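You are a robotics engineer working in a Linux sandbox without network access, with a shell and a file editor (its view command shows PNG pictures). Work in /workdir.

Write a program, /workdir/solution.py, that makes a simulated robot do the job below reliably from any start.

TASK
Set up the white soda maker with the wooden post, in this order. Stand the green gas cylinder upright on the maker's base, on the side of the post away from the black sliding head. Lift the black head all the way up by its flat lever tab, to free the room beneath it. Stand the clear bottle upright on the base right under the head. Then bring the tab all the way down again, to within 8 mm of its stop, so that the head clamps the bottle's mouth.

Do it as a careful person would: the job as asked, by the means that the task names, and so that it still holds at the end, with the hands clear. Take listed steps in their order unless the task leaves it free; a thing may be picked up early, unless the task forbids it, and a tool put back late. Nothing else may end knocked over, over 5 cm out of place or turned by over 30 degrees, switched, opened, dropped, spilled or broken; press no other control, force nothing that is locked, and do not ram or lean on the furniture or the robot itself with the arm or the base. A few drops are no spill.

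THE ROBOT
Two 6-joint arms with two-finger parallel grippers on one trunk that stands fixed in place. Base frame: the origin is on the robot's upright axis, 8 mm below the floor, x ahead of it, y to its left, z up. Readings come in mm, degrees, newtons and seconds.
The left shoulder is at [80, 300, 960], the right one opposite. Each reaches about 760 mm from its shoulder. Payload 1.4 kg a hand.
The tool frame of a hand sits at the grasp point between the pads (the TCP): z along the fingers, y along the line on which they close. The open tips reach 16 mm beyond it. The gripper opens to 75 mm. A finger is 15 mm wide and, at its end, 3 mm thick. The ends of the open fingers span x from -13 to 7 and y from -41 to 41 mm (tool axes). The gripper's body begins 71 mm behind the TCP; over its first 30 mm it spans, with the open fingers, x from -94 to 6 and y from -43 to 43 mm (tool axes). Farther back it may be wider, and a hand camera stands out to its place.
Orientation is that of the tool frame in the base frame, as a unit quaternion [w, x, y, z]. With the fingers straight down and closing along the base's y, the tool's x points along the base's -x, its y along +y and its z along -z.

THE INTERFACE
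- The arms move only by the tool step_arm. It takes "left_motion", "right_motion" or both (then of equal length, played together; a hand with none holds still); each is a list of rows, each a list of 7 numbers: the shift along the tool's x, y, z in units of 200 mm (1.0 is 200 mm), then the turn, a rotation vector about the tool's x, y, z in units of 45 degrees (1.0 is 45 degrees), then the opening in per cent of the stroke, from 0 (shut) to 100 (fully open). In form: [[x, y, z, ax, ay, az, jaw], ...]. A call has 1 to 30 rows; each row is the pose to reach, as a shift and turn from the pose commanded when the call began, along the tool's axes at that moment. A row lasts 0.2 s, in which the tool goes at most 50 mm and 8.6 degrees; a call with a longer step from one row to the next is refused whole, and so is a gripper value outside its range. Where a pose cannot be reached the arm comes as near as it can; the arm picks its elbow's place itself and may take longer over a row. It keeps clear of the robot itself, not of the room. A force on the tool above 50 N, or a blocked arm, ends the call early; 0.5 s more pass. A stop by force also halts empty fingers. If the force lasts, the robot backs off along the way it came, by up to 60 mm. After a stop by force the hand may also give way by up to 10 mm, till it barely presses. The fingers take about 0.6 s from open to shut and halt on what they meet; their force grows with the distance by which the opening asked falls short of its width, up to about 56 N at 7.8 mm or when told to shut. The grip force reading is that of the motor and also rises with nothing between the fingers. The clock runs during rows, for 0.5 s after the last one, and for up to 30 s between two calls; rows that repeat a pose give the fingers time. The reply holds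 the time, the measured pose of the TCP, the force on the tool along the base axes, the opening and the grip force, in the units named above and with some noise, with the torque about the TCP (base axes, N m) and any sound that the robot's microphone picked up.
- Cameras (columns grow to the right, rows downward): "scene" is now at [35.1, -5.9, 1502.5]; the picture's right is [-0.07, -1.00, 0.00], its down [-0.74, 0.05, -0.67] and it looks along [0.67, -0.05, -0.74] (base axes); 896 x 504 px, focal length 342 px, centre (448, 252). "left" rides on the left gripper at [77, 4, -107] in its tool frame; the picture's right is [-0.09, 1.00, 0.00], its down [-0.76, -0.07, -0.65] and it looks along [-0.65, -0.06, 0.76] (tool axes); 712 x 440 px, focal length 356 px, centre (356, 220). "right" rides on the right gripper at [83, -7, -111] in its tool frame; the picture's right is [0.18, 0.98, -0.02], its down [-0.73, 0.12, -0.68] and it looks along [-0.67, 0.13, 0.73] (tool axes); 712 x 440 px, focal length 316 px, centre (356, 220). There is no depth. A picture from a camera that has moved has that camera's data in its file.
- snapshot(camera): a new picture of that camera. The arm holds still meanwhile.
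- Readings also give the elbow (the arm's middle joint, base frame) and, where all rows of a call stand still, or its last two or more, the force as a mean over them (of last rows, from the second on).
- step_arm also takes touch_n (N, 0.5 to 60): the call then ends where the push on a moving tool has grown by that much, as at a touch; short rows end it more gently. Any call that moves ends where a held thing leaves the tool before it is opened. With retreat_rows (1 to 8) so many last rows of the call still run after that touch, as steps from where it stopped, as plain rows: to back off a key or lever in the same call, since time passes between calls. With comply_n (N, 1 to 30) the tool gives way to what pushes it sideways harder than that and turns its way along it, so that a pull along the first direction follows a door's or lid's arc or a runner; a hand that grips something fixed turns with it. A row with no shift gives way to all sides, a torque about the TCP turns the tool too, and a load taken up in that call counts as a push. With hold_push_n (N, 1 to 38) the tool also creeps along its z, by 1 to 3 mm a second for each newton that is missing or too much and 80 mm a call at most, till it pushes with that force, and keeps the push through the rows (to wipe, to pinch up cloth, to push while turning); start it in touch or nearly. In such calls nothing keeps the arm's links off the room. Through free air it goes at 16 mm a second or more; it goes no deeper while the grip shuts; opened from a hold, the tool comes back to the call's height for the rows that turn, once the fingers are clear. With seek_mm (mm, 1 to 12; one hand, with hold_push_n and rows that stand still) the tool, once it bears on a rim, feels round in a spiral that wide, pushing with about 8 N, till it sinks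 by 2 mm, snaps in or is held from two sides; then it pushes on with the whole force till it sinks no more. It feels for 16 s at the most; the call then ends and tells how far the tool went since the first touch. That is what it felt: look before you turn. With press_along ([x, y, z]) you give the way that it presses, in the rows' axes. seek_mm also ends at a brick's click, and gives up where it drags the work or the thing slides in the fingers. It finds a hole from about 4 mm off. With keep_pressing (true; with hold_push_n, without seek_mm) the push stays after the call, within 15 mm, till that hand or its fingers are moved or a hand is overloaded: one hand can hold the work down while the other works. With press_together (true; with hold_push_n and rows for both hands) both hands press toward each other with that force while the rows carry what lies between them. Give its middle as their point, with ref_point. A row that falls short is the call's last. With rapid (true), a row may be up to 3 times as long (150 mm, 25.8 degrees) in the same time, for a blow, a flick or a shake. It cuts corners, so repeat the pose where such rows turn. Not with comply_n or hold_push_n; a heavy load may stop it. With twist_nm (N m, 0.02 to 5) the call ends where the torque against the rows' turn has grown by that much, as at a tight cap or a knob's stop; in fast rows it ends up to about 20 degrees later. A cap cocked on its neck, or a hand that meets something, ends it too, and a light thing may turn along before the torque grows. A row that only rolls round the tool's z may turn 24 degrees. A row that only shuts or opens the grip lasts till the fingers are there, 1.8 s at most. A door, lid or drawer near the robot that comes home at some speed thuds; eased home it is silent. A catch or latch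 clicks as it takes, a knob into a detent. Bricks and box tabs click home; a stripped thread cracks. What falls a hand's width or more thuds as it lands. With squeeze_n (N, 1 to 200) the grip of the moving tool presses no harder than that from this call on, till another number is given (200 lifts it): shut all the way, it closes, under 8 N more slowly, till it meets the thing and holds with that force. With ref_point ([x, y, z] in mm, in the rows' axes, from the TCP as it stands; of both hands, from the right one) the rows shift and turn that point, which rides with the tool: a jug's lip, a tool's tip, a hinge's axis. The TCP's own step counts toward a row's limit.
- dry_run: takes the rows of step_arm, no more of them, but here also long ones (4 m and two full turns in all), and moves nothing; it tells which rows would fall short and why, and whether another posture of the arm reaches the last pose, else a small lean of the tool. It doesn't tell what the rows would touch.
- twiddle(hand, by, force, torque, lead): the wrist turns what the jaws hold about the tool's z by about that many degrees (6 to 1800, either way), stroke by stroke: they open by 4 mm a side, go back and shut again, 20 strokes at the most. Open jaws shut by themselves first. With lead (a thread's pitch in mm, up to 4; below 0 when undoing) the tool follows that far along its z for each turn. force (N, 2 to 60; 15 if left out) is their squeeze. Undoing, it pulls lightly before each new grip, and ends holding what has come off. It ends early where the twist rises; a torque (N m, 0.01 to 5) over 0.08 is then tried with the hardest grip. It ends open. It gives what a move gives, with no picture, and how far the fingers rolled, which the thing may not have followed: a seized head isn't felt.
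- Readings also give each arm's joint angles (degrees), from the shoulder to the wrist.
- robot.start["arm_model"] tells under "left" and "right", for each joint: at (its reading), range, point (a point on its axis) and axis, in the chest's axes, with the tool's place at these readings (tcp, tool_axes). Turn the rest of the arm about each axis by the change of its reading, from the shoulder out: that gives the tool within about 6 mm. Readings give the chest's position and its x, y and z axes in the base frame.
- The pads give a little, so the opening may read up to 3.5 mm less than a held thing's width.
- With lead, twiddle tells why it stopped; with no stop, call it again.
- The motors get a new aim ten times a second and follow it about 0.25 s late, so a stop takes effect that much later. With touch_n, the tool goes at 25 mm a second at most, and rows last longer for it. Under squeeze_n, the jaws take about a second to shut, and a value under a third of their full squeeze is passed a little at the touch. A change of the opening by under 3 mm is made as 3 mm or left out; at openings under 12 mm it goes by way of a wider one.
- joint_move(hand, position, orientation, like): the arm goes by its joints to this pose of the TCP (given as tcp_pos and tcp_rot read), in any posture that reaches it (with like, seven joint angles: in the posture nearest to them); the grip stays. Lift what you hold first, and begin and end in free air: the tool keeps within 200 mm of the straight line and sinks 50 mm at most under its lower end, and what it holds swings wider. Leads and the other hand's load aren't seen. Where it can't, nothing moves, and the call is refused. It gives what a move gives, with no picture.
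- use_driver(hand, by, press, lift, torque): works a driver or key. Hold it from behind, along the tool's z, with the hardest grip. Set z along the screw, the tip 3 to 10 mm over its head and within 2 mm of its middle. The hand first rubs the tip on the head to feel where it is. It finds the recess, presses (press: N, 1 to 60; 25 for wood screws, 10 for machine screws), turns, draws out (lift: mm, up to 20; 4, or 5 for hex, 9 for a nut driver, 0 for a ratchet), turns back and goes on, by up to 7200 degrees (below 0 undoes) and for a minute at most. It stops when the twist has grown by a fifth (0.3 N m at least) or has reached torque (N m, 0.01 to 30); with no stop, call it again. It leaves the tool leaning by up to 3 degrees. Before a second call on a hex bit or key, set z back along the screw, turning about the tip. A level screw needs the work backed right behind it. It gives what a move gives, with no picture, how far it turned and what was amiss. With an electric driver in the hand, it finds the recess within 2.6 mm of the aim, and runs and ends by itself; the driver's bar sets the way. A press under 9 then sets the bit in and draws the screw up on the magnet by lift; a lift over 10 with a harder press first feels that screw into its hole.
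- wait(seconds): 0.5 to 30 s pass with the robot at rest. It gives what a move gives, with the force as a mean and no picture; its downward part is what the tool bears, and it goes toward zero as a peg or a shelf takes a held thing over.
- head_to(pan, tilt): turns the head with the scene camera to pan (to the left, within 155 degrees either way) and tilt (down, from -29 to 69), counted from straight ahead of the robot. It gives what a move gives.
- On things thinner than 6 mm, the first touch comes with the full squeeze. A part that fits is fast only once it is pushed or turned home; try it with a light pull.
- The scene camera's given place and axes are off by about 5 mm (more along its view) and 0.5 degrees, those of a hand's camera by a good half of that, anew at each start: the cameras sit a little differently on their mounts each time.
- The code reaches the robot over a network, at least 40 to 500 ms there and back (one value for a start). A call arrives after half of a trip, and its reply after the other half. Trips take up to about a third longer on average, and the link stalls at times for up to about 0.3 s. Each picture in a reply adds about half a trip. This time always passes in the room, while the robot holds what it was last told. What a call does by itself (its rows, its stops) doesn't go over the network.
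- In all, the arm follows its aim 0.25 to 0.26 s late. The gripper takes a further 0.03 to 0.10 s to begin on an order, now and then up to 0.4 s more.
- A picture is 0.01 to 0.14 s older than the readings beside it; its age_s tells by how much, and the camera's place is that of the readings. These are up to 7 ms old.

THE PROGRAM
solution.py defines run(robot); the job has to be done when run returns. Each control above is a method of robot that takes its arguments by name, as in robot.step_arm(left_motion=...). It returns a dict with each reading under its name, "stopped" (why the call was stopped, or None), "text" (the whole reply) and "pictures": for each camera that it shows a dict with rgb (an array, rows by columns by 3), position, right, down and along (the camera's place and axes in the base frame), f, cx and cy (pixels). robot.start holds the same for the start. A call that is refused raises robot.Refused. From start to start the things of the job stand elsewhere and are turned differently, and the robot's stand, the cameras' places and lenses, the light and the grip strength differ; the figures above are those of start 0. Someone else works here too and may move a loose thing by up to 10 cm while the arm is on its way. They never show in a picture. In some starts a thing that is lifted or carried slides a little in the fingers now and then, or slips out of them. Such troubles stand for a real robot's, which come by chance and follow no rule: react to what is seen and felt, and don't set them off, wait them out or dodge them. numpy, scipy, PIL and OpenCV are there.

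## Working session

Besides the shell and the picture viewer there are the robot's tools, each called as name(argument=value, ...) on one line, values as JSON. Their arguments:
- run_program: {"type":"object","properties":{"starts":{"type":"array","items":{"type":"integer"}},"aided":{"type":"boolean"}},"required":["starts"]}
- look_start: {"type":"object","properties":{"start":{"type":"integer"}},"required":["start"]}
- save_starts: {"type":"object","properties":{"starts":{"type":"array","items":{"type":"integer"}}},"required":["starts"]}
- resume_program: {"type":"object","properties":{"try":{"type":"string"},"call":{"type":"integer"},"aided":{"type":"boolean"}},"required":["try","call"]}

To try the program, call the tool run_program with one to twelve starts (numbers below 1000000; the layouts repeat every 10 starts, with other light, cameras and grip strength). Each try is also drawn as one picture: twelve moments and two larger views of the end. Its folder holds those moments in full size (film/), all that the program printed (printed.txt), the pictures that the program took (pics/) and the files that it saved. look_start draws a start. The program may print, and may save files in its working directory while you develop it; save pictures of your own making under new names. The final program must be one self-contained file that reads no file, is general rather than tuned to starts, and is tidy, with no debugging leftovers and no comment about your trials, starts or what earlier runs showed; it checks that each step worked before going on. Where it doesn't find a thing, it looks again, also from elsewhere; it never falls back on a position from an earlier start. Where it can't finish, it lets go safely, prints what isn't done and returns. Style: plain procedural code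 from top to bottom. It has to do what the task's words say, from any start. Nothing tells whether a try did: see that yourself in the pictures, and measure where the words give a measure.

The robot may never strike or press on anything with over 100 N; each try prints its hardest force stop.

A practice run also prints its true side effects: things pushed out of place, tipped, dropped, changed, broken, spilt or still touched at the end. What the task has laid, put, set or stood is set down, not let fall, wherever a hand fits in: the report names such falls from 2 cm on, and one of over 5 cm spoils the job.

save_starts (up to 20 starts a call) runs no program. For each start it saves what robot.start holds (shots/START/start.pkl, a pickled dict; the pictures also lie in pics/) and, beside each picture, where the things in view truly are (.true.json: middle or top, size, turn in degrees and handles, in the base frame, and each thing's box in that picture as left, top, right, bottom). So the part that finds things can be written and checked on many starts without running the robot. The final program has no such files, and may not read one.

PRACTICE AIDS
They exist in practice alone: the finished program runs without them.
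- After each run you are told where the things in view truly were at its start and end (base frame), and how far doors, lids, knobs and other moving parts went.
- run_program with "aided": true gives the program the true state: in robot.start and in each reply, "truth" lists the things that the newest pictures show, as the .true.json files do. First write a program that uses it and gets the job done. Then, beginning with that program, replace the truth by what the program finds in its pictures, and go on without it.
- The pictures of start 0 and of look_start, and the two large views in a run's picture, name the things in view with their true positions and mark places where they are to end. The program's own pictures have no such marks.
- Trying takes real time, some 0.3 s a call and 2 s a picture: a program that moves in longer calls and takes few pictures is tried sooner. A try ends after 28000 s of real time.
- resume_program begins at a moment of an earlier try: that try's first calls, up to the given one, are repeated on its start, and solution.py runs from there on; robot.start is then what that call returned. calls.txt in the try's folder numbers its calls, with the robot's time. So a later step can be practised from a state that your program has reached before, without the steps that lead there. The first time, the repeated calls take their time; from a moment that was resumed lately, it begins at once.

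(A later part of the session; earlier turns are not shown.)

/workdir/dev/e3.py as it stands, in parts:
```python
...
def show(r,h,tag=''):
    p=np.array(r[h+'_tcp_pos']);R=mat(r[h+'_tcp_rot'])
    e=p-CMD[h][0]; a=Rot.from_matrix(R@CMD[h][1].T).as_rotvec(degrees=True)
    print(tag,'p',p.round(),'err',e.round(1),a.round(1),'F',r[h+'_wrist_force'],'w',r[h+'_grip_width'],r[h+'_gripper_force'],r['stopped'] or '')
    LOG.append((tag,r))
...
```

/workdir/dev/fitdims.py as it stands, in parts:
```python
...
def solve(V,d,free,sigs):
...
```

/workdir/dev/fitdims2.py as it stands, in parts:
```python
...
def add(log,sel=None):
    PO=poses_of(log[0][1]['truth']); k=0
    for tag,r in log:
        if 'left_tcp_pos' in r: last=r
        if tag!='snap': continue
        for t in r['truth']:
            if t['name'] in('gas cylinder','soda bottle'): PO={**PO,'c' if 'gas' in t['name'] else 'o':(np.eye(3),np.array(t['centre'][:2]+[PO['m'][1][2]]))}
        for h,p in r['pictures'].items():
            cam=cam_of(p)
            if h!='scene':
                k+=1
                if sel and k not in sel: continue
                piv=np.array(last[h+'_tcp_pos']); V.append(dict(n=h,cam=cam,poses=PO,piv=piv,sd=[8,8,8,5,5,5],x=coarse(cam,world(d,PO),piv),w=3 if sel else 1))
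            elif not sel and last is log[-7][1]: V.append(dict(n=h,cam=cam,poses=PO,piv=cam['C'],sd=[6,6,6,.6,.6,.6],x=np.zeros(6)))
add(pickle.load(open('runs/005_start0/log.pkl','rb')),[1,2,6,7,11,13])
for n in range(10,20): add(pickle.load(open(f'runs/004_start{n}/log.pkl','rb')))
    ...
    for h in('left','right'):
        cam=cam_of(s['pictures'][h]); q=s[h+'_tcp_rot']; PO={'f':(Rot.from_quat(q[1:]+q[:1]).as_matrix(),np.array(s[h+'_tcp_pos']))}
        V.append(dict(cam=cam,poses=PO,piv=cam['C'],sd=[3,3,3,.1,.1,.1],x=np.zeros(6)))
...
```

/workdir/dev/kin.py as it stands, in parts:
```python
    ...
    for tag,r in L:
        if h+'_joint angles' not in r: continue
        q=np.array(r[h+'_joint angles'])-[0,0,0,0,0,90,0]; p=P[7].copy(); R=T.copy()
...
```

View /workdir/viz/a.png

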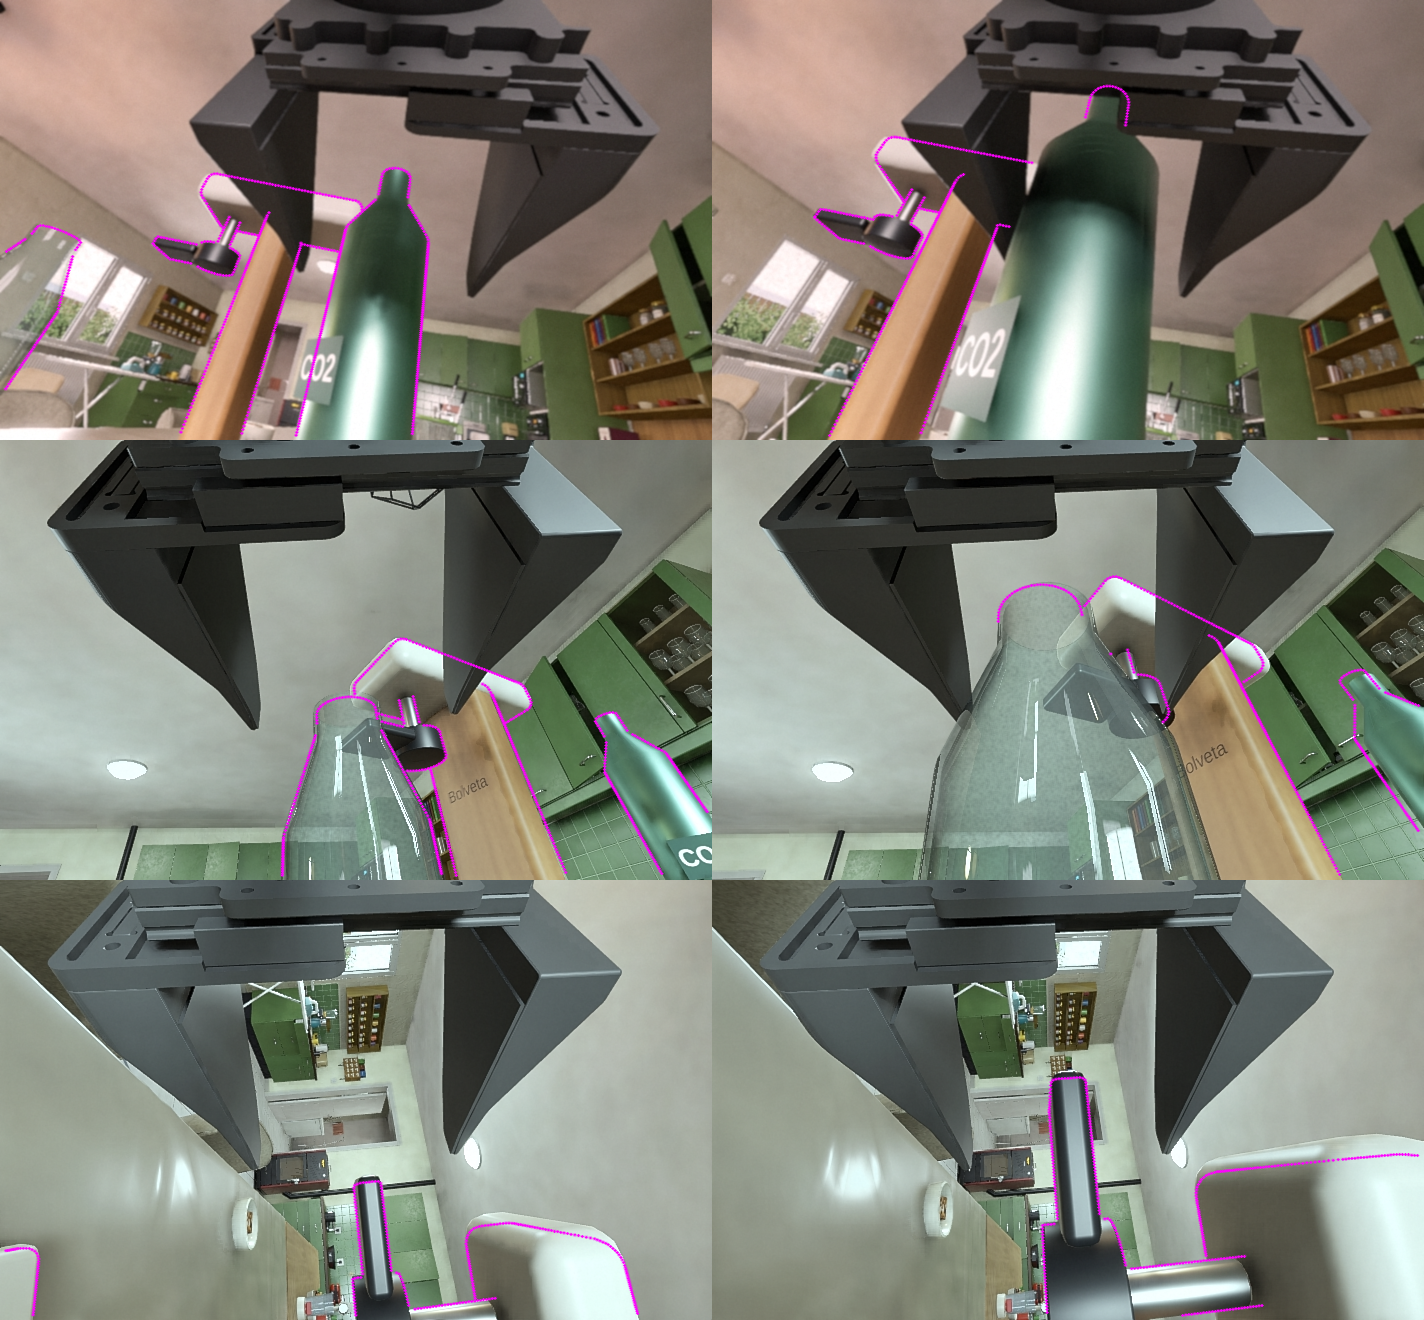

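View /workdir/viz/b.png

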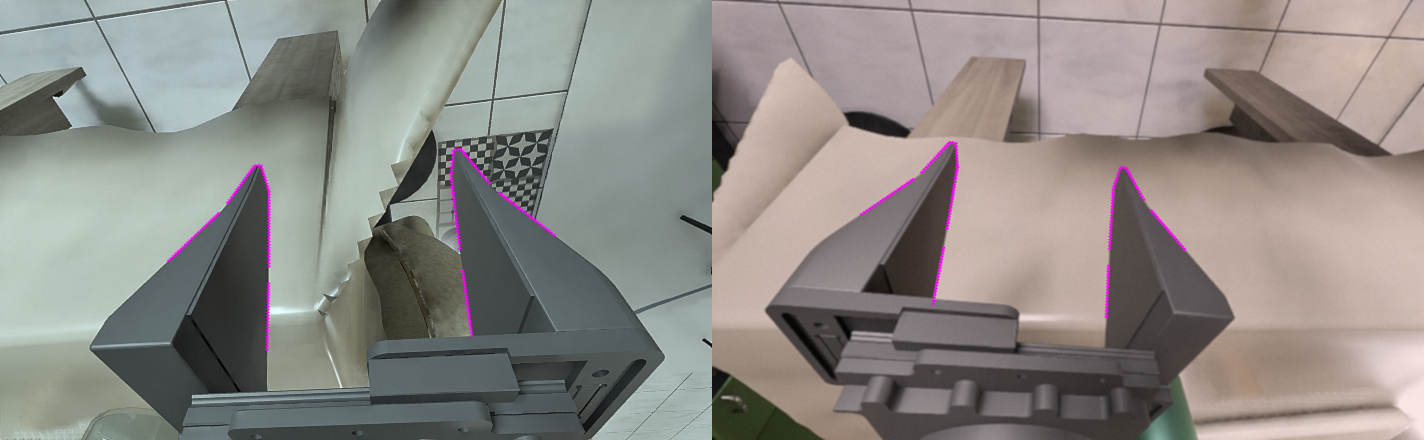

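```bash
cd /workdir; python3 -c "
from PIL import Image
def z(f,box,k): 
    a=Image.open(f).rotate(180).crop(box); return a.resize((a.width*k,a.height*k),Image.LANCZOS)
A=[z('runs/002_start0/pics/011_left.png',(325,105,485,375),3),z('runs/005_start0/pics/051_right.png',(305,160,520,440),3),z('runs/005_start0/pics/045_left.png',(330,120,630,440),2)]
W=Image.new('RGB',(sum(a.width for a in A),840)); x=0
for a in A: W.paste(a,(x,0)); x+=a.width
W.save('viz/a.png')"
```

```text
(no output)
```

View /workdir/viz/a.png

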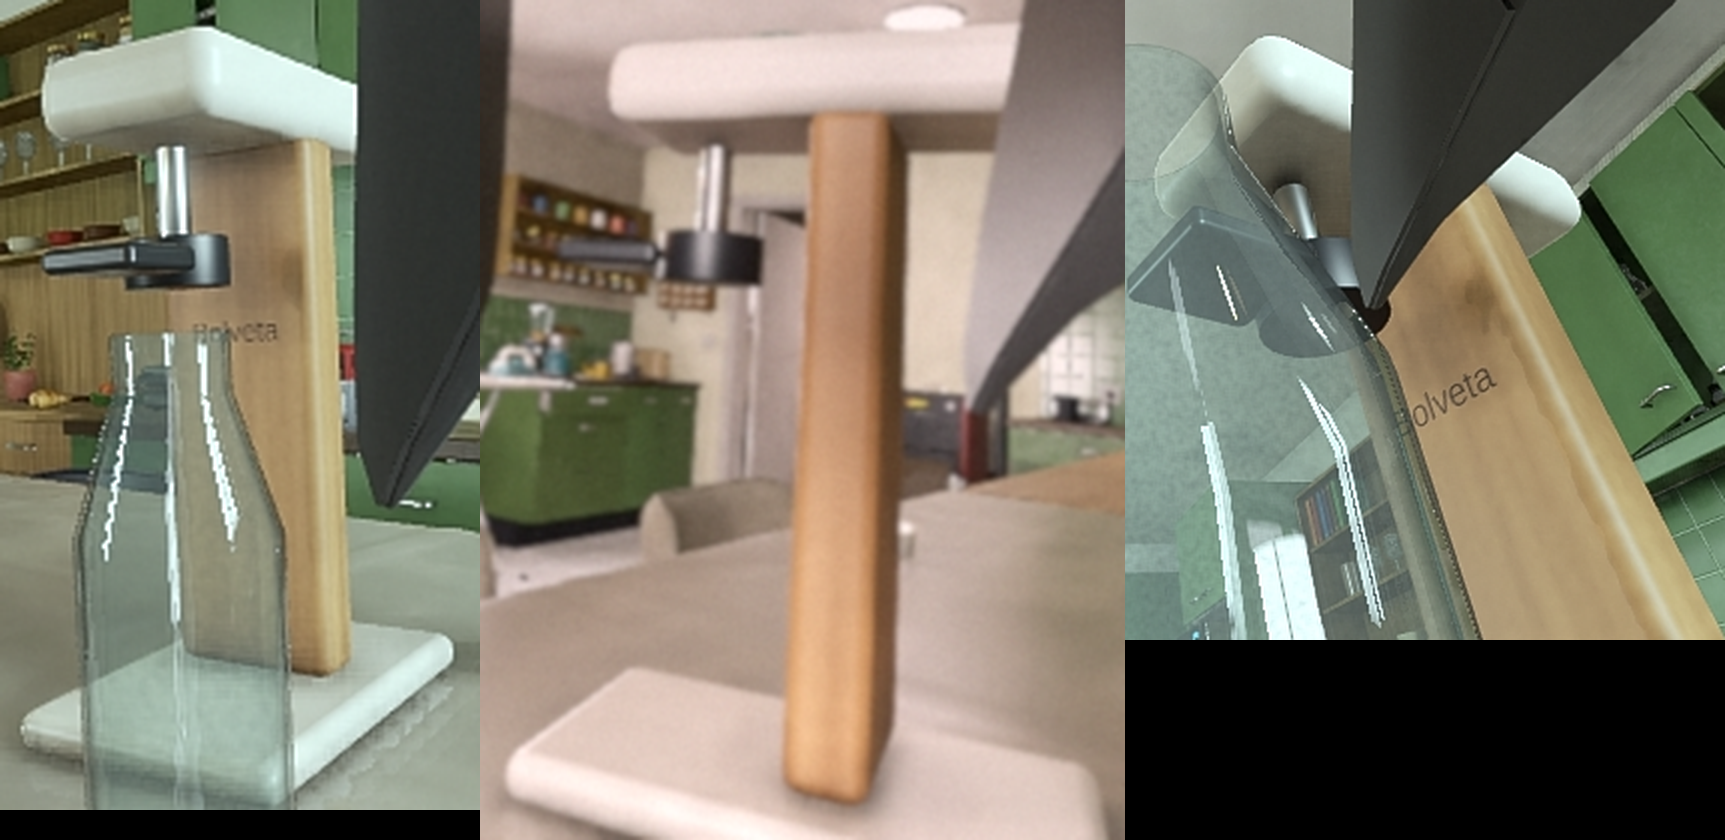

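```bash
cd /workdir; cat > dev/p1.py <<'EOF'
"""Set up the soda maker: cylinder into its bay, head up, bottle under it, head down.

Things are found by matching their known outlines to the edges in the pictures. The same match
tells how far a hand truly lies from its readings. Lengths are in mm, poses are 4 x 4 matrices.
"""
import itertools

import cv2
import numpy as np
from scipy import ndimage
from scipy.spatial import ConvexHull
from scipy.spatial.transform import Rotation

HANDS = {"left": 1, "right": -1}
RANDOM = np.random.default_rng(1)

# The maker's own frame: origin under the middle of its base, y toward the head, z up.
# Boxes are (low corner, high corner, rounding); round things are lists of (radius, height).
BASE = ((-70, -115, 0), (70, 115, 20), 9)
POST = ((-48, -27.5, 10), (48, 3.5, 305), 7)
ROOF = ((-49.5, -110, 295), (49.5, 99, 335), 13)
TAB = ((-23, 80, 228), (23, 134, 240), 3)
DISC = [(25, 222), (25, 246)]
ROD = [(8, 240), (8, 300)]
BUTTON = [(19.5, 334), (19.5, 343.5)]
HEAD_Y, BUTTON_Y, BAY_Y = 60, 30, -73
DECK, TAB_Z, STROKE = 20, 234, 44
PROFILE = {"cylinder": [(29, 0), (29, 210), (11, 241), (11, 265)],
           "bottle": [(36, 0), (36, 131), (18.5, 187), (18.5, 200)]}

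# Sections of a finger: (tool z, lowest tool x, highest tool x, thickness).
FINGER = [(16, -7.3, 5.3, 2.7), (-12.5, -28, 6.6, 6.6), (-38, -50, 7, 17), (-71, -94, 7, 26)]

# What the program has learnt so far.
POSE = {}
PARENT = {"maker": "table", "head": "maker", "cylinder": "table", "bottle": "table"}
ARM = {}
CLUTTER = {}


# ---------------------------------------------------------------- poses

def shift(x=0.0, y=0.0, z=0.0):
    step = np.stack(np.broadcast_arrays(x, y, z), -1)
    result = np.tile(np.eye(4), step.shape[:-1] + (1, 1))
    result[..., :3, 3] = step
    return result


def turn(axis, degrees):
    angle = np.radians(degrees)
    i, j = {"x": (1, 2), "y": (2, 0), "z": (0, 1)}[axis]
    result = np.tile(np.eye(4), np.shape(angle) + (1, 1))
    result[..., i, i] = result[..., j, j] = np.cos(angle)
    result[..., j, i] = np.sin(angle)
    result[..., i, j] = -np.sin(angle)
    return result


def make_pose(rotation, position):
    result = shift(*position)
    result[:3, :3] = rotation
    return result


def place_points(pose, points):
    return points @ np.swapaxes(pose[..., :3, :3], -1, -2) + pose[..., None, :3, 3]


def relative(frame, pose):
    return np.linalg.inv(frame) @ pose


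def nudged(pose, change):
    """The pose shifted by change[:3] and turned about its own origin by change[3:] degrees."""
    spin = Rotation.from_rotvec(change[3:], degrees=True).as_matrix()
    return make_pose(spin @ pose[:3, :3], pose[:3, 3] + change[:3])


def difference(start, end):
    """The change that nudges start into end."""
    spin = Rotation.from_matrix(end[:3, :3] @ start[:3, :3].T).as_rotvec(degrees=True)
    return np.r_[end[:3, 3] - start[:3, 3], spin]


def facing(yaw, pitch, roll=0.0):
    """A tool that points along yaw and pitch (downward); without roll its camera hangs below."""
    return turn("z", yaw) @ turn("y", pitch + 90) @ turn("z", roll)


def bearing(vector):
    return np.degrees(np.arctan2(vector[..., 1], vector[..., 0]))


def lean(pose):
    return np.degrees(np.arccos(min(pose[2, 2], 1.0)))


# ---------------------------------------------------------------- shapes

def solid(points):
    """A convex body as its corners, its edges and its bounding planes."""
    hull = ConvexHull(points)
    edges = np.unique(np.sort(hull.simplices[:, [0, 1, 1, 2, 2, 0]].reshape(-1, 2)), axis=0)
    return hull.points, edges, np.unique(hull.equations.round(5), axis=0)


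def box_points(low, high, rounding, steps=5):
    a, b = np.meshgrid(*[np.linspace(0, np.pi / 2, steps)] * 2)
    octant = np.stack([np.cos(a) * np.cos(b), np.cos(a) * np.sin(b), np.sin(a)], -1).reshape(-1, 3)
    corner = np.subtract(high, low) / 2 - rounding + rounding * np.unique(octant.round(6), axis=0)
    signs = np.array(list(itertools.product((-1, 1), repeat=3)))
    return (np.add(high, low) / 2 + signs[:, None] * corner).reshape(-1, 3)


def ring_points(profile, y=0.0, steps=40):
    angles = np.linspace(0, 2 * np.pi, steps, endpoint=False)
    return np.array([[r * np.cos(a), y + r * np.sin(a), z] for r, z in profile for a in angles])


def finger_points(sections, side):
    return np.array([[x, side * y, z] for z, low, high, thick in sections
                     for x in (low, high) for y in (0, thick)])


SOLIDS = {"maker": [solid(box_points(*box)) for box in (BASE, POST, ROOF)]
          + [solid(ring_points(ROD, HEAD_Y)), solid(ring_points(BUTTON, BUTTON_Y))],
          "head": [solid(ring_points(DISC, HEAD_Y)), solid(box_points(*TAB))],
          **{name: [solid(ring_points(profile[:3])), solid(ring_points(profile[2:]))]
             for name, profile in PROFILE.items()}}
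FINGER_SOLIDS = {side: [solid(finger_points(FINGER[i:i + 2], side)) for i in range(3)] for side in (-1, 1)}
HAND_SOLIDS = [solid(box_points((-94, -48, -92), (7, 48, -59), 3, 2)),
               solid(box_points((-95, -32, -200), (-12, 32, -90), 12, 2))]


# ---------------------------------------------------------------- kinematics

SHOULDER = (60.0, 300.0, 960.0)
SHOULDER_OUT, UPPER_ARM, FOREARM, WRIST, TOOL = 20.0, 264.0, (-60.0, 0.0, 245.0), 74.0, (44.0, 0.0, 166.3)
JOINT_LOW = np.array([-140, -88, 14, -88, -88, -118])
JOINT_HIGH = np.array([140, 118, 175, 88, 88, 118])
STIFFNESS = np.array([80, 80, 80, 40, 10, 10])  # N m per radian


def links(hand, joints):
    """The poses of shoulder, elbow, wrist pitch, wrist yaw and tool at these joint angles."""
    q = np.moveaxis(joints, -1, 0)
    foot = shift(SHOULDER[0], HANDS[hand] * SHOULDER[1], SHOULDER[2])
    shoulder = foot @ turn("z", q[0]) @ shift(SHOULDER_OUT) @ turn("y", q[1])
    elbow = shoulder @ shift(z=UPPER_ARM) @ turn("y", q[2])
    pitch = elbow @ shift(*FOREARM) @ turn("y", q[3])
    yaw = pitch @ shift(z=WRIST) @ turn("x", q[4])
    return shoulder, elbow, pitch, yaw, yaw @ turn("z", q[5]) @ shift(*TOOL)


def joints_for(hand, tool):
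    """The joint angles for a tool pose, and how many mm of reach are left."""
    wrist = (tool @ shift(*np.negative(TOOL)))[..., :3, 3] - np.multiply(SHOULDER, (1, HANDS[hand], 1))
    swing = bearing(wrist)
    rest = turn("z", -swing) @ tool
    pitch = np.arctan2(-rest[..., 2, 2], rest[..., 0, 2]) + np.pi / 2
    yaw = np.arcsin(np.clip(-rest[..., 1, 2], -1, 1))
    roll = np.arctan2(rest[..., 1, 0], rest[..., 1, 1])
    out = np.hypot(wrist[..., 0], wrist[..., 1]) - SHOULDER_OUT - WRIST * np.sin(pitch)
    up = wrist[..., 2] - WRIST * np.cos(pitch)
    span, fore = np.hypot(out, up), np.linalg.norm(FOREARM)
    bend = np.arccos(np.clip((span ** 2 - UPPER_ARM ** 2 - fore ** 2) / (2 * UPPER_ARM * fore), -1, 1))
    shoulder = np.arctan2(out, up) - np.arctan2(fore * np.sin(bend), UPPER_ARM + fore * np.cos(bend))
    elbow = bend - np.arctan2(FOREARM[0], FOREARM[2])
    angles = np.stack([np.radians(swing), shoulder, elbow, pitch - shoulder - elbow, yaw, roll], -1)
    return np.degrees(angles), UPPER_ARM + fore - span


def levers(hand, joints):
    """How many mm the tool rises for one degree at each joint."""
    return (links(hand, joints + 0.1 * np.eye(6))[-1][:, 2, 3] - links(hand, joints)[-1][2, 3]) / 0.1


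def sag(hand, joints):
    """How many degrees each joint must be led ahead to bear one newton at the tool."""
    return np.degrees(np.degrees(levers(hand, joints)) / 1000 / STIFFNESS)


EOF
cat > dev/an1.py <<'EOF'
exec(open('dev/p1.py').read())
import pickle,re
L=[r for t,r in pickle.load(open('runs/005_start0/log.pkl','rb')) if t not in('start','snap')]
P=[l for l in open('runs/005_start0/printed.txt') if ' err ' in l]
last={}
np.set_printoptions(suppress=True,linewidth=200)
for r,l in zip(L,P):
    a=[np.array(x.replace(',',' ').split(),float) for x in re.findall(r'\[([^\]]*)\]',l)]
    h=min(HANDS,key=lambda h:np.linalg.norm(a[0]-r[h+'_tcp_pos'])); q=r[h+'_tcp_rot']
    T=make_pose(Rotation.from_quat(q[1:]+q[:1]).as_matrix(),r[h+'_tcp_pos']); C=nudged(T,-np.r_[a[1],a[2]])
    qm=joints_for(h,T)[0]; qc=joints_for(h,C)[0]
    print(l[:5],h[0],'lag',(qc-qm).round(2),'dq',(qm-last.get(h,qm)).round(0).astype(int),'sag',sag(h,qm)[1:4].round(2),round(a[3][2],1)); last[h]=qm
print(qm,r[h+'_joint angles'],abs(links(h,qm)[-1]-T).max())
EOF
python3 dev/an1.py
```

```text
mv p  l lag [ 0.36 -0.47  0.41 -0.15  0.02  0.36] dq [0 0 0 0 0 0] sag [-0.16 -0.14  0.06] 0.7
jm p  l lag [ 0.02 -0.11  0.05 -0.3  -0.11  0.22] dq [ 20 -39   6 -25  22   7] sag [-0.2  -0.3  -0.25] 2.8
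mv p  r lag [-0.36 -0.45  0.14 -0.28 -0.26 -0.46] dq [0 0 0 0 0 0] sag [-0.16 -0.14  0.07] 0.5
jm p  r lag [-0.39 -0.07  0.27 -0.03 -0.68 -0.23] dq [-19 -39   6 -25 -21  -8] sag [-0.2  -0.3  -0.25] -0.2
jm p  l lag [-0.23  0.44 -0.68  0.96 -0.52 -0.03] dq [-44  14 -11   0  -4   0] sag [-0.24 -0.3  -0.23] -2.8
mv p  r lag [-0.04  0.7  -1.03 -0.31 -0.08 -0.44] dq [ 36  25   7 -56  22   9] sag [-0.31 -0.34 -0.33] -1.2
mv p  r lag [ 0.02  0.61 -0.65  0.42 -0.13 -0.46] dq [  0  16 -16  -1   0   0] sag [-0.37 -0.34 -0.33] -0.6
shut  r lag [ 0.01  0.46 -0.11 -0.01  0.3  -0.72] dq [ 0  0 -1  0  0  0] sag [-0.37 -0.34 -0.33] -0.4
lift  r lag [ 0.09 -1.17 -1.59 -1.78  0.5  -0.65] dq [ 0  0 -5 10  0  0] sag [-0.37 -0.34 -0.32] -5.4
dz38  r lag [-0.09 -1.36 -1.51 -2.38  0.14 -0.75] dq [ 0  0 -1  1  0  0] sag [-0.37 -0.34 -0.32] -5.9
dz41  r lag [-0.02 -1.45 -1.7  -2.51  0.31 -0.69] dq [0 0 0 1 0 0] sag [-0.37 -0.34 -0.32] -6.0
dz38  r lag [ 0.01 -1.35 -1.15 -3.16  0.34 -0.68] dq [0 0 0 0 0 0] sag [-0.37 -0.34 -0.32] -4.5
dz35  r lag [ 0.01 -1.25 -0.57 -3.84  0.34 -0.68] dq [0 0 0 0 0 0] sag [-0.37 -0.34 -0.32] -2.4
dz32  r lag [-0.08 -1.13 -0.15 -4.28  0.24 -0.68] dq [0 0 0 0 0 0] sag [-0.37 -0.34 -0.32] -0.9
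fwd p r lag [-0.02 -0.08 -1.7  -3.35  0.32 -0.79] dq [  0  20 -27   6   0   0] sag [-0.43 -0.34 -0.32] -4.0
down  r lag [-0.    0.8   0.67 -1.92  0.31 -0.86] dq [ 0  0  4 -9  0  0] sag [-0.44 -0.34 -0.33] 3.0
open  r lag [ 0.01  0.83  0.56 -1.15  0.21 -0.75] dq [ 0  0  0 -1  0  0] sag [-0.44 -0.34 -0.33] 1.9
mv p  r lag [-0.23 -0.82  0.19  1.    0.11 -0.33] dq [  0 -42  50  -8   0   0] sag [-0.3  -0.34 -0.33] 0.7
mv p  r lag [ 0.27  0.67 -1.37  1.11 -0.33 -0.49] dq [  5   2 -27  49 -16  -5] sag [-0.27 -0.31 -0.26] -1.8
mv p  l lag [ 0.33 -0.19  0.2  -0.48 -0.02 -0.3 ] dq [ 15 -13  23 -36  -6 -10] sag [-0.25 -0.34 -0.32] 1.9
mv p  l lag [-0.06  0.57 -0.73 -0.21 -0.05  0.23] dq [-16  30   1 -44 -17  -1] sag [-0.32 -0.33 -0.34] -0.3
mv p  l lag [ 0.33  0.46 -0.55  0.43  0.54  0.08] dq [  1  16 -19   2   0   0] sag [-0.38 -0.33 -0.35] -0.2
shut  l lag [0.16 0.56 0.2  2.11 0.26 0.08] dq [ 0  0 -1 -2  0  0] sag [-0.38 -0.33 -0.35] 0.4
lift  l lag [ 0.15 -0.63 -0.14 -0.28  0.35  0.03] dq [ 0 -2 -4 10  0  0] sag [-0.38 -0.34 -0.34] -3.4
side  l lag [-0.13  0.06 -0.31 -1.12 -0.12  0.46] dq [-19  10 -15   5 -19   0] sag [-0.41 -0.33 -0.32] -0.6
down  l lag [-0.08  1.33  1.66  0.17  0.11 -0.05] dq [ 0  2  3 -9  0  1] sag [-0.41 -0.33 -0.33] 4.7
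open  l lag [-0.06  1.01  0.56  0.42  0.14 -0.14] dq [0 0 1 0 0 0] sag [-0.41 -0.33 -0.33] 2.2
mv p  l lag [ 0.09 -0.98  0.41 -0.07  0.19  0.14] dq [ -6 -14  22  -5  -6   0] sag [-0.35 -0.31 -0.31] 0.6
mv p  l lag [ 0.73 -0.52 -0.54  0.79  1.12 -0.27] dq [ 29 -36   2  34  29   0] sag [-0.28 -0.35 -0.35] -3.0
mv p  l lag [-0.22  0.36 -0.5  -0.44 -0.32 -0.21] dq [ -4  23  -7 -16  -8 -90] sag [-0.35 -0.35 -0.35] -0.6
mv p  l lag [ 0.06  0.57 -0.61 -0.62  0.15 -0.21] dq [  1  20 -11  -8   1   0] sag [-0.4  -0.34 -0.35] 0.0
mv p  l lag [ 0.19  0.59 -0.46  0.43  0.38 -0.37] dq [  1  15 -22   6   1   0] sag [-0.45 -0.35 -0.35] -1.4
shut  l lag [ 0.1   0.62 -0.47  0.48  0.2   0.02] dq [0 0 0 0 0 0] sag [-0.45 -0.35 -0.35] -1.2
dz10  l lag [ 0.13  0.14 -1.27  1.    0.34  0.43] dq [ 0  0 -1  2  0  0] sag [-0.45 -0.35 -0.35] -1.0
dz20  l lag [ 0.12 -0.37 -1.48  0.58  0.33  0.46] dq [ 0  0 -1  3  0  0] sag [-0.46 -0.35 -0.35] -3.1
dz30  l lag [ 0.01 -0.65 -1.24 -1.34  0.21  0.51] dq [ 0  0 -2  4  0  0] sag [-0.46 -0.35 -0.35] -3.7
dz40  l lag [-0.03 -0.96 -1.74 -1.72  0.06  0.33] dq [ 0  0 -1  3  0  0] sag [-0.46 -0.35 -0.35] -4.4
dz46  l lag [-0.01 -1.05 -1.87 -2.47  0.19  0.1 ] dq [ 0  0 -1  2  0  0] sag [-0.46 -0.35 -0.35] -5.4
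dz52  l lag [-0.   -1.21 -2.08 -2.45  0.3  -0.1 ] dq [ 0  0 -1  1  0  0] sag [-0.46 -0.35 -0.35] -7.7
open  l lag [-0.04 -1.2  -0.87 -2.81  0.16  0.06] dq [ 0  0 -1  0  0  0] sag [-0.46 -0.35 -0.35] -3.2
mv p  l lag [-0.19 -0.45  0.72 -0.41 -0.29 -0.16] dq [ -1 -16  22 -10   0   0] sag [-0.41 -0.35 -0.35] 2.2
[-16.92618046  17.00258444  97.90075598 -26.2451795   -6.80455945 -87.99736289] [16.9, 17.0, 0.0, 97.9, -26.2, 96.8, 88.0] 2.842170943040401e-14
```

```bash
cd /workdir; cat > dev/p2.py <<'EOF'
# ---------------------------------------------------------------- readings

def lineage(name):
    return [name] + (lineage(PARENT[name]) if name in PARENT else [])


def set_pose(name, pose):
    """Move a thing in the model, with all that rides on it."""
    motion = pose @ np.linalg.inv(POSE.setdefault(name, pose))
    for other in POSE:
        if name in lineage(other):
            moved = motion @ POSE[other]
            POSE[other] = make_pose(Rotation.from_matrix(moved[:3, :3]).as_matrix(), moved[:3, 3])


def unrolled(tool):
    return facing(bearing(tool[:3, 2]), -np.degrees(np.arcsin(np.clip(tool[2, 2], -1, 1))))[:3, :3]


def with_error(hand, tool, sign):
    """The true pose for a reading (sign 1), or the reading for a true pose (sign -1)."""
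    error = ARM[hand]["error"]
    return nudged(tool, sign * np.r_[error[:3], unrolled(tool) @ error[3:]])


def take_reading(hand, reading):
    ARM[hand]["reading"] = reading
    ARM[hand]["joints"] = joints_for(hand, reading)[0]
    set_pose(hand, with_error(hand, reading, 1))


def take_reply(reply):
    for hand in HANDS:
        rotation = Rotation.from_quat(np.roll(reply[hand + "_tcp_rot"], -1)).as_matrix()
        take_reading(hand, make_pose(rotation, reply[hand + "_tcp_pos"]))
        ARM[hand]["width"] = reply[hand + "_grip_width"]


def camera_pose(picture):
    axes = np.transpose([picture["right"], picture["down"], picture["along"]])
    return make_pose(Rotation.from_matrix(axes).as_matrix(), picture["position"])


def look(robot, camera):
    picture = robot.snapshot(camera=camera)["pictures"][camera]
    if camera in HANDS:
        take_reading(camera, camera_pose(picture) @ np.linalg.inv(ARM[camera]["bracket"]))
    return {"camera": camera, "given": camera_pose(picture), "f": picture["f"],
            "centre": np.array([picture["cx"], picture["cy"]]) - 0.5,
            "image": cv2.GaussianBlur(np.asarray(picture["rgb"], np.float32), (0, 0), 0.7)}


def begin(robot):
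    for name in ("scene mount", "left mount", "right mount", "table"):
        POSE[name] = np.eye(4)
    for hand in HANDS:
        ARM[hand] = {"error": np.zeros(6), "trim": np.zeros(6), "drag": np.zeros(6), "load": 0.0, "opening": 75.0}
    take_reply(robot.start)
    for hand, arm in ARM.items():
        arm["bracket"] = relative(arm["reading"], camera_pose(robot.start["pictures"][hand]))
        arm["goal"] = arm["command"] = arm["reading"]


# ---------------------------------------------------------------- matching outlines to pictures

def eye(view):
    camera = view["camera"]
    carrier = POSE[camera] @ ARM[camera]["bracket"] if camera in HANDS else view["given"]
    return carrier @ POSE[camera + " mount"]


def pixels(view, seen):
    """Where points, given in the camera's frame, lie in the picture."""
    return seen[..., :2] / np.maximum(seen[..., 2:], 1.0) * view["f"] + view["centre"]


def project(view, points):
    return pixels(view, place_points(np.linalg.inv(eye(view)), points))


def in_picture(view, spots, border=3):
    return ((spots > border) & (spots < np.array(view["image"].shape[1::-1]) - 1 - border)).all(-1)


def pieces():
    """All convex bodies in the model as (owner, solid, pose); those without an owner only hide others."""
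    found = [(name, part, POSE[name]) for name in SOLIDS if name in POSE for part in SOLIDS[name]]
    for hand, arm in ARM.items():
        for side, parts in FINGER_SOLIDS.items():
            pose = POSE[hand] @ shift(y=side * arm["width"] / 2)
            found += [(owner, part, pose) for owner, part in zip((hand, hand, None), parts)]
        found += [(None, part, POSE[hand]) for part in HAND_SOLIDS]
        found += [(None, part, pose) for part, pose in zip(LINK_SOLIDS, links(hand, arm["joints"]))]
    return found


def rim(view, part, pose):
    """The corners of a convex body's silhouette, in the camera's frame."""
    near = 15.0
    seen = place_points(pose, part[0])
    a, b = seen[part[1][(seen[part[1], 2] > near).sum(1) == 1].T]
    seen = np.vstack([seen[seen[:, 2] > near], a + (b - a) * (near - a[:, 2:]) / (b - a)[:, 2:]])
    if len(seen) < 3:
        return seen[:0]
    return seen[cv2.convexHull(pixels(view, seen).astype(np.float32), returnPoints=False)[:, 0]]


def hidden_by(part, pose, seen, joined):
    """Which points lie behind a body; where it is joined to theirs, those before it count too."""
    planes = part[2] @ np.linalg.inv(pose)
    slope = seen @ planes[:, :3].T + 1e-9
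    meets = (0.7 - planes[:, 3]) / slope
    enters, leaves = np.where(slope < 0, meets, 0).max(1), np.where(slope > 0, meets, np.inf).min(1)
    return (enters < leaves) & (joined | (enters < 1))


def outline(view, name, bodies, spacing=3.0):
    """The visible silhouette of a thing: points in the camera's frame and their outward picture normals."""
    to_eye = np.linalg.inv(eye(view))
    bodies = [(owner, part, to_eye @ pose) for owner, part, pose in bodies]
    rims = [rim(view, part, pose) for _, part, pose in bodies]
    points, normals = [np.zeros((0, 3))], [np.zeros((0, 2))]
    for (owner, _, _), corners in zip(bodies, rims):
        if owner != name or len(corners) < 3:
            continue
        loop = np.vstack([corners, corners[:1]])
        sides = np.diff(pixels(view, loop), axis=0)
        lengths = np.linalg.norm(sides, axis=1) + 1e-9
        ends = np.cumsum(lengths)
        along = np.arange(0, ends[-1], spacing)
        side = np.searchsorted(ends, along)
        share = (ends[side] - along) / lengths[side]
        first, second = (share / loop[side, 2])[:, None], ((1 - share) / loop[side + 1, 2])[:, None]
        seen = (first * loop[side] + second * loop[side + 1]) / (first + second)
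        spots = pixels(view, seen)
        shown = in_picture(view, spots)
        for (other, part, pose), other_corners in zip(bodies, rims):
            if other_corners is corners or len(other_corners) < 3 or other == "bottle" != name:
                continue
            frame = pixels(view, other_corners)
            test = shown & ((spots > frame.min(0) - 2) & (spots < frame.max(0) + 2)).all(1)
            if test.any():
                shown[test] = ~hidden_by(part, pose, seen[test], other == name != "maker")
        points.append(seen[shown])
        normals.append((sides[:, ::-1] * (1, -1) / lengths[:, None])[side[shown]])
    return np.vstack(points), np.vstack(normals)


def colours(view, spots):
    spots = np.asarray(spots, np.float32)
    return cv2.remap(view["image"], spots[..., 0], spots[..., 1], cv2.INTER_CUBIC, borderMode=cv2.BORDER_REPLICATE)


def edges_across(view, spots, normals, reach, count=10):
    """For each outline point, the offsets and strengths (0 to 1) of the edges that run parallel to it."""
    offsets = np.arange(-reach - 5, reach + 5.1, 0.5)
    line = spots[:, None] + offsets[:, None] * normals[:, None]
    tangent = normals[:, None, ::-1] * (1, -1)
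    strips = [colours(view, line + k * tangent) for k in (-2, -1, 0, 1, 2)]
    across = np.linalg.norm(ndimage.gaussian_filter1d(np.mean(strips, 0), 1.0, axis=1, order=1), axis=2) * 2
    along = np.linalg.norm(2 * (strips[4] - strips[0]) + strips[3] - strips[1], axis=2) / 10
    sharp = np.maximum(across - 0.8 * ndimage.grey_opening(across, (1, 17)) - 1.5 * along, 0)
    before, here, after = across[:, :-2], across[:, 1:-1], across[:, 2:]
    strength = (sharp / (across + 2.5))[:, 1:-1] * (here > before) * (here >= after) * (abs(offsets[1:-1]) <= reach)
    exact = offsets[1:-1] + 0.25 * (after - before) / np.maximum(2 * here - before - after, 1e-3)
    best = np.argsort(-strength, axis=1)[:, :count]
    return np.take_along_axis(exact, best, 1), np.take_along_axis(strength, best, 1)


def blur_of(view, seen):
    """How many pixels an edge may lie from its model."""
    return np.hypot(0.55, 0.45 * view["f"] / seen[:, 2])


def agreement(view, name):
    """How well a thing's outline lies on edges (0 to 1), and how many of its points show."""
    seen, normals = outline(view, name, pieces())
    if not len(seen):
        return 0.0, 0
    offsets, strength = edges_across(view, pixels(view, seen), normals, 5)
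    hits = np.minimum(strength / 0.35, 1) * np.exp(-0.5 * (offsets / blur_of(view, seen)[:, None] / 1.3) ** 2)
    return hits.max(1).mean(), len(seen)


def pivot(name):
    return POSE[PARENT[name]] if PARENT.get(name) in HANDS else shift(*POSE[name][:3, 3])


def evidence(views, names, free, reach):
    """The edges near all outline points, and how each free coordinate moves these points."""
    rows, bodies = [], pieces()
    for view, name in itertools.product(views, names):
        seen, normals = outline(view, name, bodies, 2.5 if view["camera"] == "scene" else 4.0)
        slope = np.c_[normals, -(normals * seen[:, :2]).sum(1) / seen[:, 2]] * view["f"] / seen[:, 2:]
        columns = []
        for node, spread in free.items():
            mount = node == view["camera"] + " mount"
            frame = np.eye(4) if mount else relative(pivot(node), eye(view))
            sign = int(node in lineage(name)) - int(mount or node == view["camera"])
            push = slope @ frame[:3, :3].T
            columns.append(sign * np.c_[push, np.radians(np.cross(place_points(frame, seen), push))] * spread)
        effect = np.hstack(columns)
        if effect.any():
            far = np.ceil(np.clip(3 * np.median(np.linalg.norm(effect, axis=1)), 5, reach))
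            rows.append((effect, *edges_across(view, pixels(view, seen), normals, far), blur_of(view, seen)))
    return [np.concatenate(column) for column in zip(*rows)]


def fit(views, names, free, tries=60):
    """Move the free things, by about their given spread at most, till the named outlines lie on edges."""
    total = np.zeros(6 * len(free))
    for count, reach, widths in ((tries, 45, (7, 5, 4, 3, 2.3, 1.7, 1.3, 1)), (1, 8, (2, 1.5, 1, 1)), (1, 5, (1, 1))):
        found = evidence(views, names, free, reach) if count else None
        if not found:
            continue
        effect, offsets, strength, blur = found
        steps = RANDOM.normal(size=(count, len(total))) * np.linspace(0, 1.6, count)[:, None] ** 0.5
        narrow = np.where(np.arange(count) % 3 == 2, 0.4, 1.0)[:, None, None]
        for width in widths:
            miss = (offsets - (steps @ effect.T)[..., None]) / blur[:, None]
            likely = strength ** 2 * np.exp(-0.5 * (miss / np.maximum(width * narrow, 1)) ** 2)
            support = likely.sum(2) + 0.03
            merit = np.log(support).sum(1) / 6 - 0.5 * ((total + steps) ** 2).sum(1)
            weight = likely / (6 * support * blur ** 2)[..., None]
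            normal = (effect.T * weight.sum(2)[:, None]) @ effect + np.eye(len(total))
            steps = np.linalg.solve(normal, ((weight * offsets).sum(2) @ effect - total)[..., None])[..., 0]
        step = steps[merit.argmax()]
        total += step
        for (node, spread), part in zip(free.items(), step.reshape(-1, 6)):
            frame = pivot(node)
            set_pose(node, frame @ nudged(np.eye(4), part * spread) @ relative(frame, POSE[node]))
    for hand in set(free) & set(HANDS):
        error = difference(ARM[hand]["reading"], POSE[hand])
        ARM[hand]["error"] = np.r_[error[:3], error[3:] @ unrolled(ARM[hand]["reading"])]


# ---------------------------------------------------------------- finding things

def edge_maps(view):
    """How clearly an edge passes near each pixel, for each of twelve directions."""
    if "maps" not in view:
        smooth = cv2.GaussianBlur(view["image"], (0, 0), 0.8)
        dx, dy = cv2.Sobel(smooth, -1, 1, 0) / 8, cv2.Sobel(smooth, -1, 0, 1) / 8
        slopes = [np.linalg.norm(dx * np.cos(a) + dy * np.sin(a), axis=2) for a in np.arange(12) * np.pi / 12]
        maps = np.array([np.maximum(slopes[k] - 2 * slopes[k - 6], 0) / (slopes[k] + 2) for k in range(12)])
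        maps = ndimage.gaussian_filter(maps, (0, 1.2, 1.2))
        view["maps"] = maps - 0.7 * ndimage.gaussian_filter(maps, (0, 7, 7))
    return view["maps"]


def candidates(view, name, cells, count):
    """The poses near those given at which a thing's outline meets the most edges."""
    maps, found = edge_maps(view), []
    steps = np.array([(x, y, 0) for x in np.arange(-50, 50, 7.2) for y in np.arange(-50, 50, 5)])
    for cell in cells:
        seen, normals = outline(view, name, [(name, part, cell) for part in SOLIDS[name]], 4.0)
        if len(seen) < 20:
            continue
        spots = pixels(view, seen + (steps @ eye(view)[:3, :3])[:, None])
        inside = in_picture(view, spots)
        u, v = np.moveaxis(spots.round().astype(int) * inside[..., None], -1, 0)
        scores = (maps[(bearing(normals) / 15).round().astype(int) % 12, v, u] * inside).sum(1) / (len(seen) + 15)
        found.append((scores.max(), shift(*steps[scores.argmax()]) @ cell))
    return [pose for _, pose in sorted(found, key=lambda entry: -entry[0])[:count]]


def colour_match(view, name):
    """The share of a thing's middle line that has the right colour: wood, green or nearly grey."""
    heights = {"maker": (60, 220), "cylinder": (15, 230), "bottle": (15, 180)}[name]
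    line = np.linspace(*[(0, -12 * (name == "maker"), z) for z in heights], 24)
    red, green, blue = colours(view, project(view, place_points(POSE[name], line))[None])[0].T + 5
    if name == "maker":
        return np.mean(red > 1.2 * blue)
    return np.mean((green > 1.18 * red) == (name == "cylinder"))


def search(view, name, centre=None):
    """Find a thing anywhere within reach, or near a given place. Tells whether it was found."""
    known = dict(POSE)
    if centre is None:
        places = list(itertools.product(range(450, 851, 100), range(-600, 601, 100)))
    else:
        places = centre[:2] + np.array(list(itertools.product((-100, 0, 100), repeat=2)))
    if name == "maker":
        height = POSE["maker"][2, 3] if "maker" in POSE else ARM["left"]["work height"]
        cells = [shift(x, y, height) @ turn("z", yaw) for x, y in places for yaw in range(-45, 46, 10) if abs(y) < 450]
        free = {"maker": (10, 6, 0.5 if "maker" in POSE else 15, 0, 0, 5)}
    else:
        cells = [shift(x, y, POSE["maker"][2, 3]) for x, y in places]
        free = {name: (5, 4, 0, 0, 0, 0)}
    best_score, best = 0.5, known
    for pose in candidates(view, name, cells, 8):
        set_pose(name, pose)
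        fit([view], [name], free, 12)
        match, shown = agreement(view, name)
        score = match * min(shown / 50, 1) * min(0.4 + colour_match(view, name), 1)
        DEBUG.append((name, round(score, 2), POSE[name][:3, 3].round()))
        if score > best_score:
            best_score, best = score, dict(POSE)
    POSE.clear()
    POSE.update(best)
    return best is not known


EOF
python3 - <<'EOF'
s=open('dev/p1.py').read()
s=s.replace('''12, 2))]

''','''12, 2))]
LINK_BOXES = [((-42, -42, -30), (42, 42, 300)), ((-100, -42, -42), (0, 42, 275)), ((-100, -36, -35), (32, 36, 108))]
LINK_SOLIDS = [solid(box_points(*box, 12, 2)) for box in LINK_BOXES]

''',1)
open('dev/p1.py','w').write(s)
EOF
cat > dev/t1.py <<'EOF'
import pickle,glob,json,time,sys,types
DEBUG=[]
exec(open('dev/p1.py').read()+open('dev/p2.py').read())
np.set_printoptions(suppress=True,linewidth=200)
fs=sorted(glob.glob('shots/*/start.pkl'),key=lambda f:int(f.split('/')[1]))[int(sys.argv[1])::2]
for f in fs:
    n=int(f.split('/')[1]); s=pickle.load(open(f,'rb')); T={t['name']:t for t in json.load(open(f'shots/{n%10}/pics/000_scene.true.json'))['things']}
    robot=types.SimpleNamespace(start=s,snapshot=lambda camera:s); POSE.clear(); begin(robot); ARM['left']['work height']=885; t0=time.time()
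    v=look(robot,'scene'); out=[n]
    for name,tn in (('maker','soda maker bottle stand'),('cylinder','gas cylinder'),('bottle','soda bottle')):
        DEBUG.clear(); ok=search(v,name)
        if name=='maker': POSE['head']=POSE['maker']
        tp=np.array(T[tn].get('top') or T[tn]['centre'][:2]+T[tn]['foot_top_z'][:1])
        if ok:
            p=(POSE[name]@(shift(0,60,20) if name=='maker' else np.eye(4)))[:3,3]
            out+=[name[0],(p-tp).round().astype(int),max(d[1] for d in DEBUG),max([d[1] for d in DEBUG if np.linalg.norm(d[2]-POSE[name][:3,3])>15]+[0])]
        else: out+=[name,'NOT FOUND',max(d[1] for d in DEBUG)]
    print(*out,round(time.time()-t0))
EOF
export OMP_NUM_THREADS=1 OPENBLAS_NUM_THREADS=1; (python3 dev/t1.py 0 > /tmp/a.txt 2>&1 & python3 dev/t1.py 1 > /tmp/b.txt 2>&1; wait); sort -n /tmp/a.txt /tmp/b.txt
```

```text
0 m [ 7 10  1] 0.85 0.37 c [ 6 10  1] 0.79 0.31 b [ 9 12  1] 0.86 0.55 4
1 m [ 5  1 -2] 0.78 0.43 c [ 4  0 -2] 0.84 0.51 b [ 8  1 -2] 0.81 0.61 4
2 m [ 2 -1 -3] 0.84 0.36 c [ 5 -2 -3] 0.85 0.51 b [ 5  1 -3] 0.71 0.45 4
3 m [ 2 -1 -2] 0.87 0.19 c [-1 -2 -2] 0.68 0.51 b [ 258 -936   -2] 0.59 0.48 4
4 m [-2  5 -2] 0.83 0.38 c [ 3  2 -2] 0.59 0.26 b [-1  3 -2] 0.84 0.47 4
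5 m [-3 -2  5] 0.85 0 c [ 0 -5  5] 0.66 0.47 b [-1 -2  5] 0.81 0.32 4
6 m [-1 -6  7] 0.85 0.5 cylinder NOT FOUND 0.31 b [ 4 -4  7] 0.84 0.44 4
7 m [9 3 3] 0.83 0.45 c [7 3 3] 0.71 0.58 b [12  4  3] 0.84 0.56 4
8 m [1 3 5] 0.84 0.34 c [2 1 5] 0.79 0.49 b [3 3 5] 0.79 0.47 3
9 m [-10   2   5] 0.79 0.39 c [-11   2   5] 0.73 0.52 b [-7  4  5] 0.65 0.5 4
10 m [12 -6 -6] 0.79 0.48 c [13 -6 -6] 0.83 0.27 b [16 -5 -6] 0.73 0.5 4
11 m [ 5  6 -6] 0.81 0.35 c [ 5  5 -6] 0.87 0.27 b [ 6  6 -6] 0.87 0.59 4
12 m [ 4 -2 -3] 0.83 0.35 c [ 6 -2 -3] 0.71 0.45 b [ 7  1 -3] 0.67 0.45 4
13 m [ 1 -1  1] 0.74 0.19 c [ 6 -2  1] 0.75 0.41 b [1 0 1] 0.64 0.49 4
14 m [-1 -1  0] 0.84 0.43 c [ 2 -2  0] 0.69 0.2 b [ 3 -1  0] 0.87 0.54 4
15 m [2 8 1] 0.8 0 c [1 7 1] 0.84 0.26 b [5 8 1] 0.8 0.46 3
16 m [11 -3  4] 0.82 0.36 cylinder NOT FOUND 0.39 b [12 -3  4] 0.8 0.36 4
17 m [ 1  4 -5] 0.82 0.45 c [ 3  4 -5] 0.76 0.44 b [ 5  4 -5] 0.91 0.53 4
18 m [-4  7 -8] 0.84 0.47 c [-2  7 -8] 0.82 0.18 b [ 0  8 -8] 0.73 0.53 4
19 m [-15  -4  -4] 0.79 0.38 c [-7 -6 -4] 0.83 0.49 b [-15  -3  -4] 0.62 0.54 3
120 m [-3  5  2] 0.85 0.4 c [-4  4  2] 0.79 0.59 b [-1  6  2] 0.82 0.51 3
121 m [ -1 -17  -2] 0.62 0.41 c [ -1 -19  -2] 0.78 0.24 b [  1 -17  -2] 0.84 0.44 4
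122 m [ 16  -1 -12] 0.83 0.34 c [ 18  -2 -12] 0.74 0.49 b [ 17   1 -12] 0.59 0.48 4
123 m [11 -7  2] 0.82 0.48 c [ 9 -7  2] 0.81 0.54 b [13 -3  2] 0.53 0.38 4
124 m [-1 -9 -5] 0.83 0.31 c [  1 -10  -5] 0.78 0.39 b [ 2 -9 -5] 0.88 0.48 3
125 m [ 0 -3  0] 0.76 0 c [-5 -2  0] 0.83 0.41 b [ 7 -1  0] 0.78 0.32 4
126 m [-16  -1  -3] 0.69 0.36 c [-12  -1  -3] 0.63 0.17 b [-13  -2  -3] 0.82 0.38 4
127 m [ 12 -10   3] 0.76 0.47 c [ 16 -12   3] 0.76 0.35 b [14 -7  3] 0.82 0.5 3
128 m [-1 -1 -2] 0.83 0.36 c [ 4 -2 -2] 0.84 0.64 b [ 1 -1 -2] 0.82 0.56 4
129 m [-6 -5  4] 0.85 0.36 c [-6 -6  4] 0.77 0.52 b [-2 -3  4] 0.63 0.53 4
54320 m [ 10 -10   1] 0.81 0.48 c [ 6 -9  1] 0.8 0.33 b [11 -7  1] 0.82 0.5 3
54321 m [ 3  6 -2] 0.77 0.38 c [ 2  6 -2] 0.85 0.24 b [ 6  8 -2] 0.9 0.59 4
54322 m [ 1  6 -7] 0.82 0.34 c [-1  6 -7] 0.78 0.48 b [ 7  9 -7] 0.6 0.49 4
54323 m [-8  4 -5] 0.7 0.41 c [-10   7  -5] 0.72 0.38 bottle NOT FOUND 0.43 4
54324 m [-1 -2  5] 0.8 0.32 c [-3 -2  5] 0.79 0.46 b [ 3 -1  5] 0.87 0.33 3
54325 m [-6 -1  2] 0.83 0 c [-3 -2  2] 0.77 0.21 b [-2  0  2] 0.73 0.2 4
54326 m [ 0 -1 -2] 0.81 0.35 c [ 0 -1 -2] 0.59 0.26 b [ 4 -1 -2] 0.83 0.48 4
54327 m [-2 -2  5] 0.75 0.11 c [-7 -1  5] 0.72 0.59 b [-1 -1  5] 0.77 0.49 3
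54328 m [0 7 3] 0.8 0.39 c [6 7 3] 0.83 0.48 b [3 7 3] 0.78 0.55 4
54329 m [ 5 -3  1] 0.8 0.42 c [11 -6  1] 0.85 0.35 b [ 4 -3  1] 0.71 0.6 4
```

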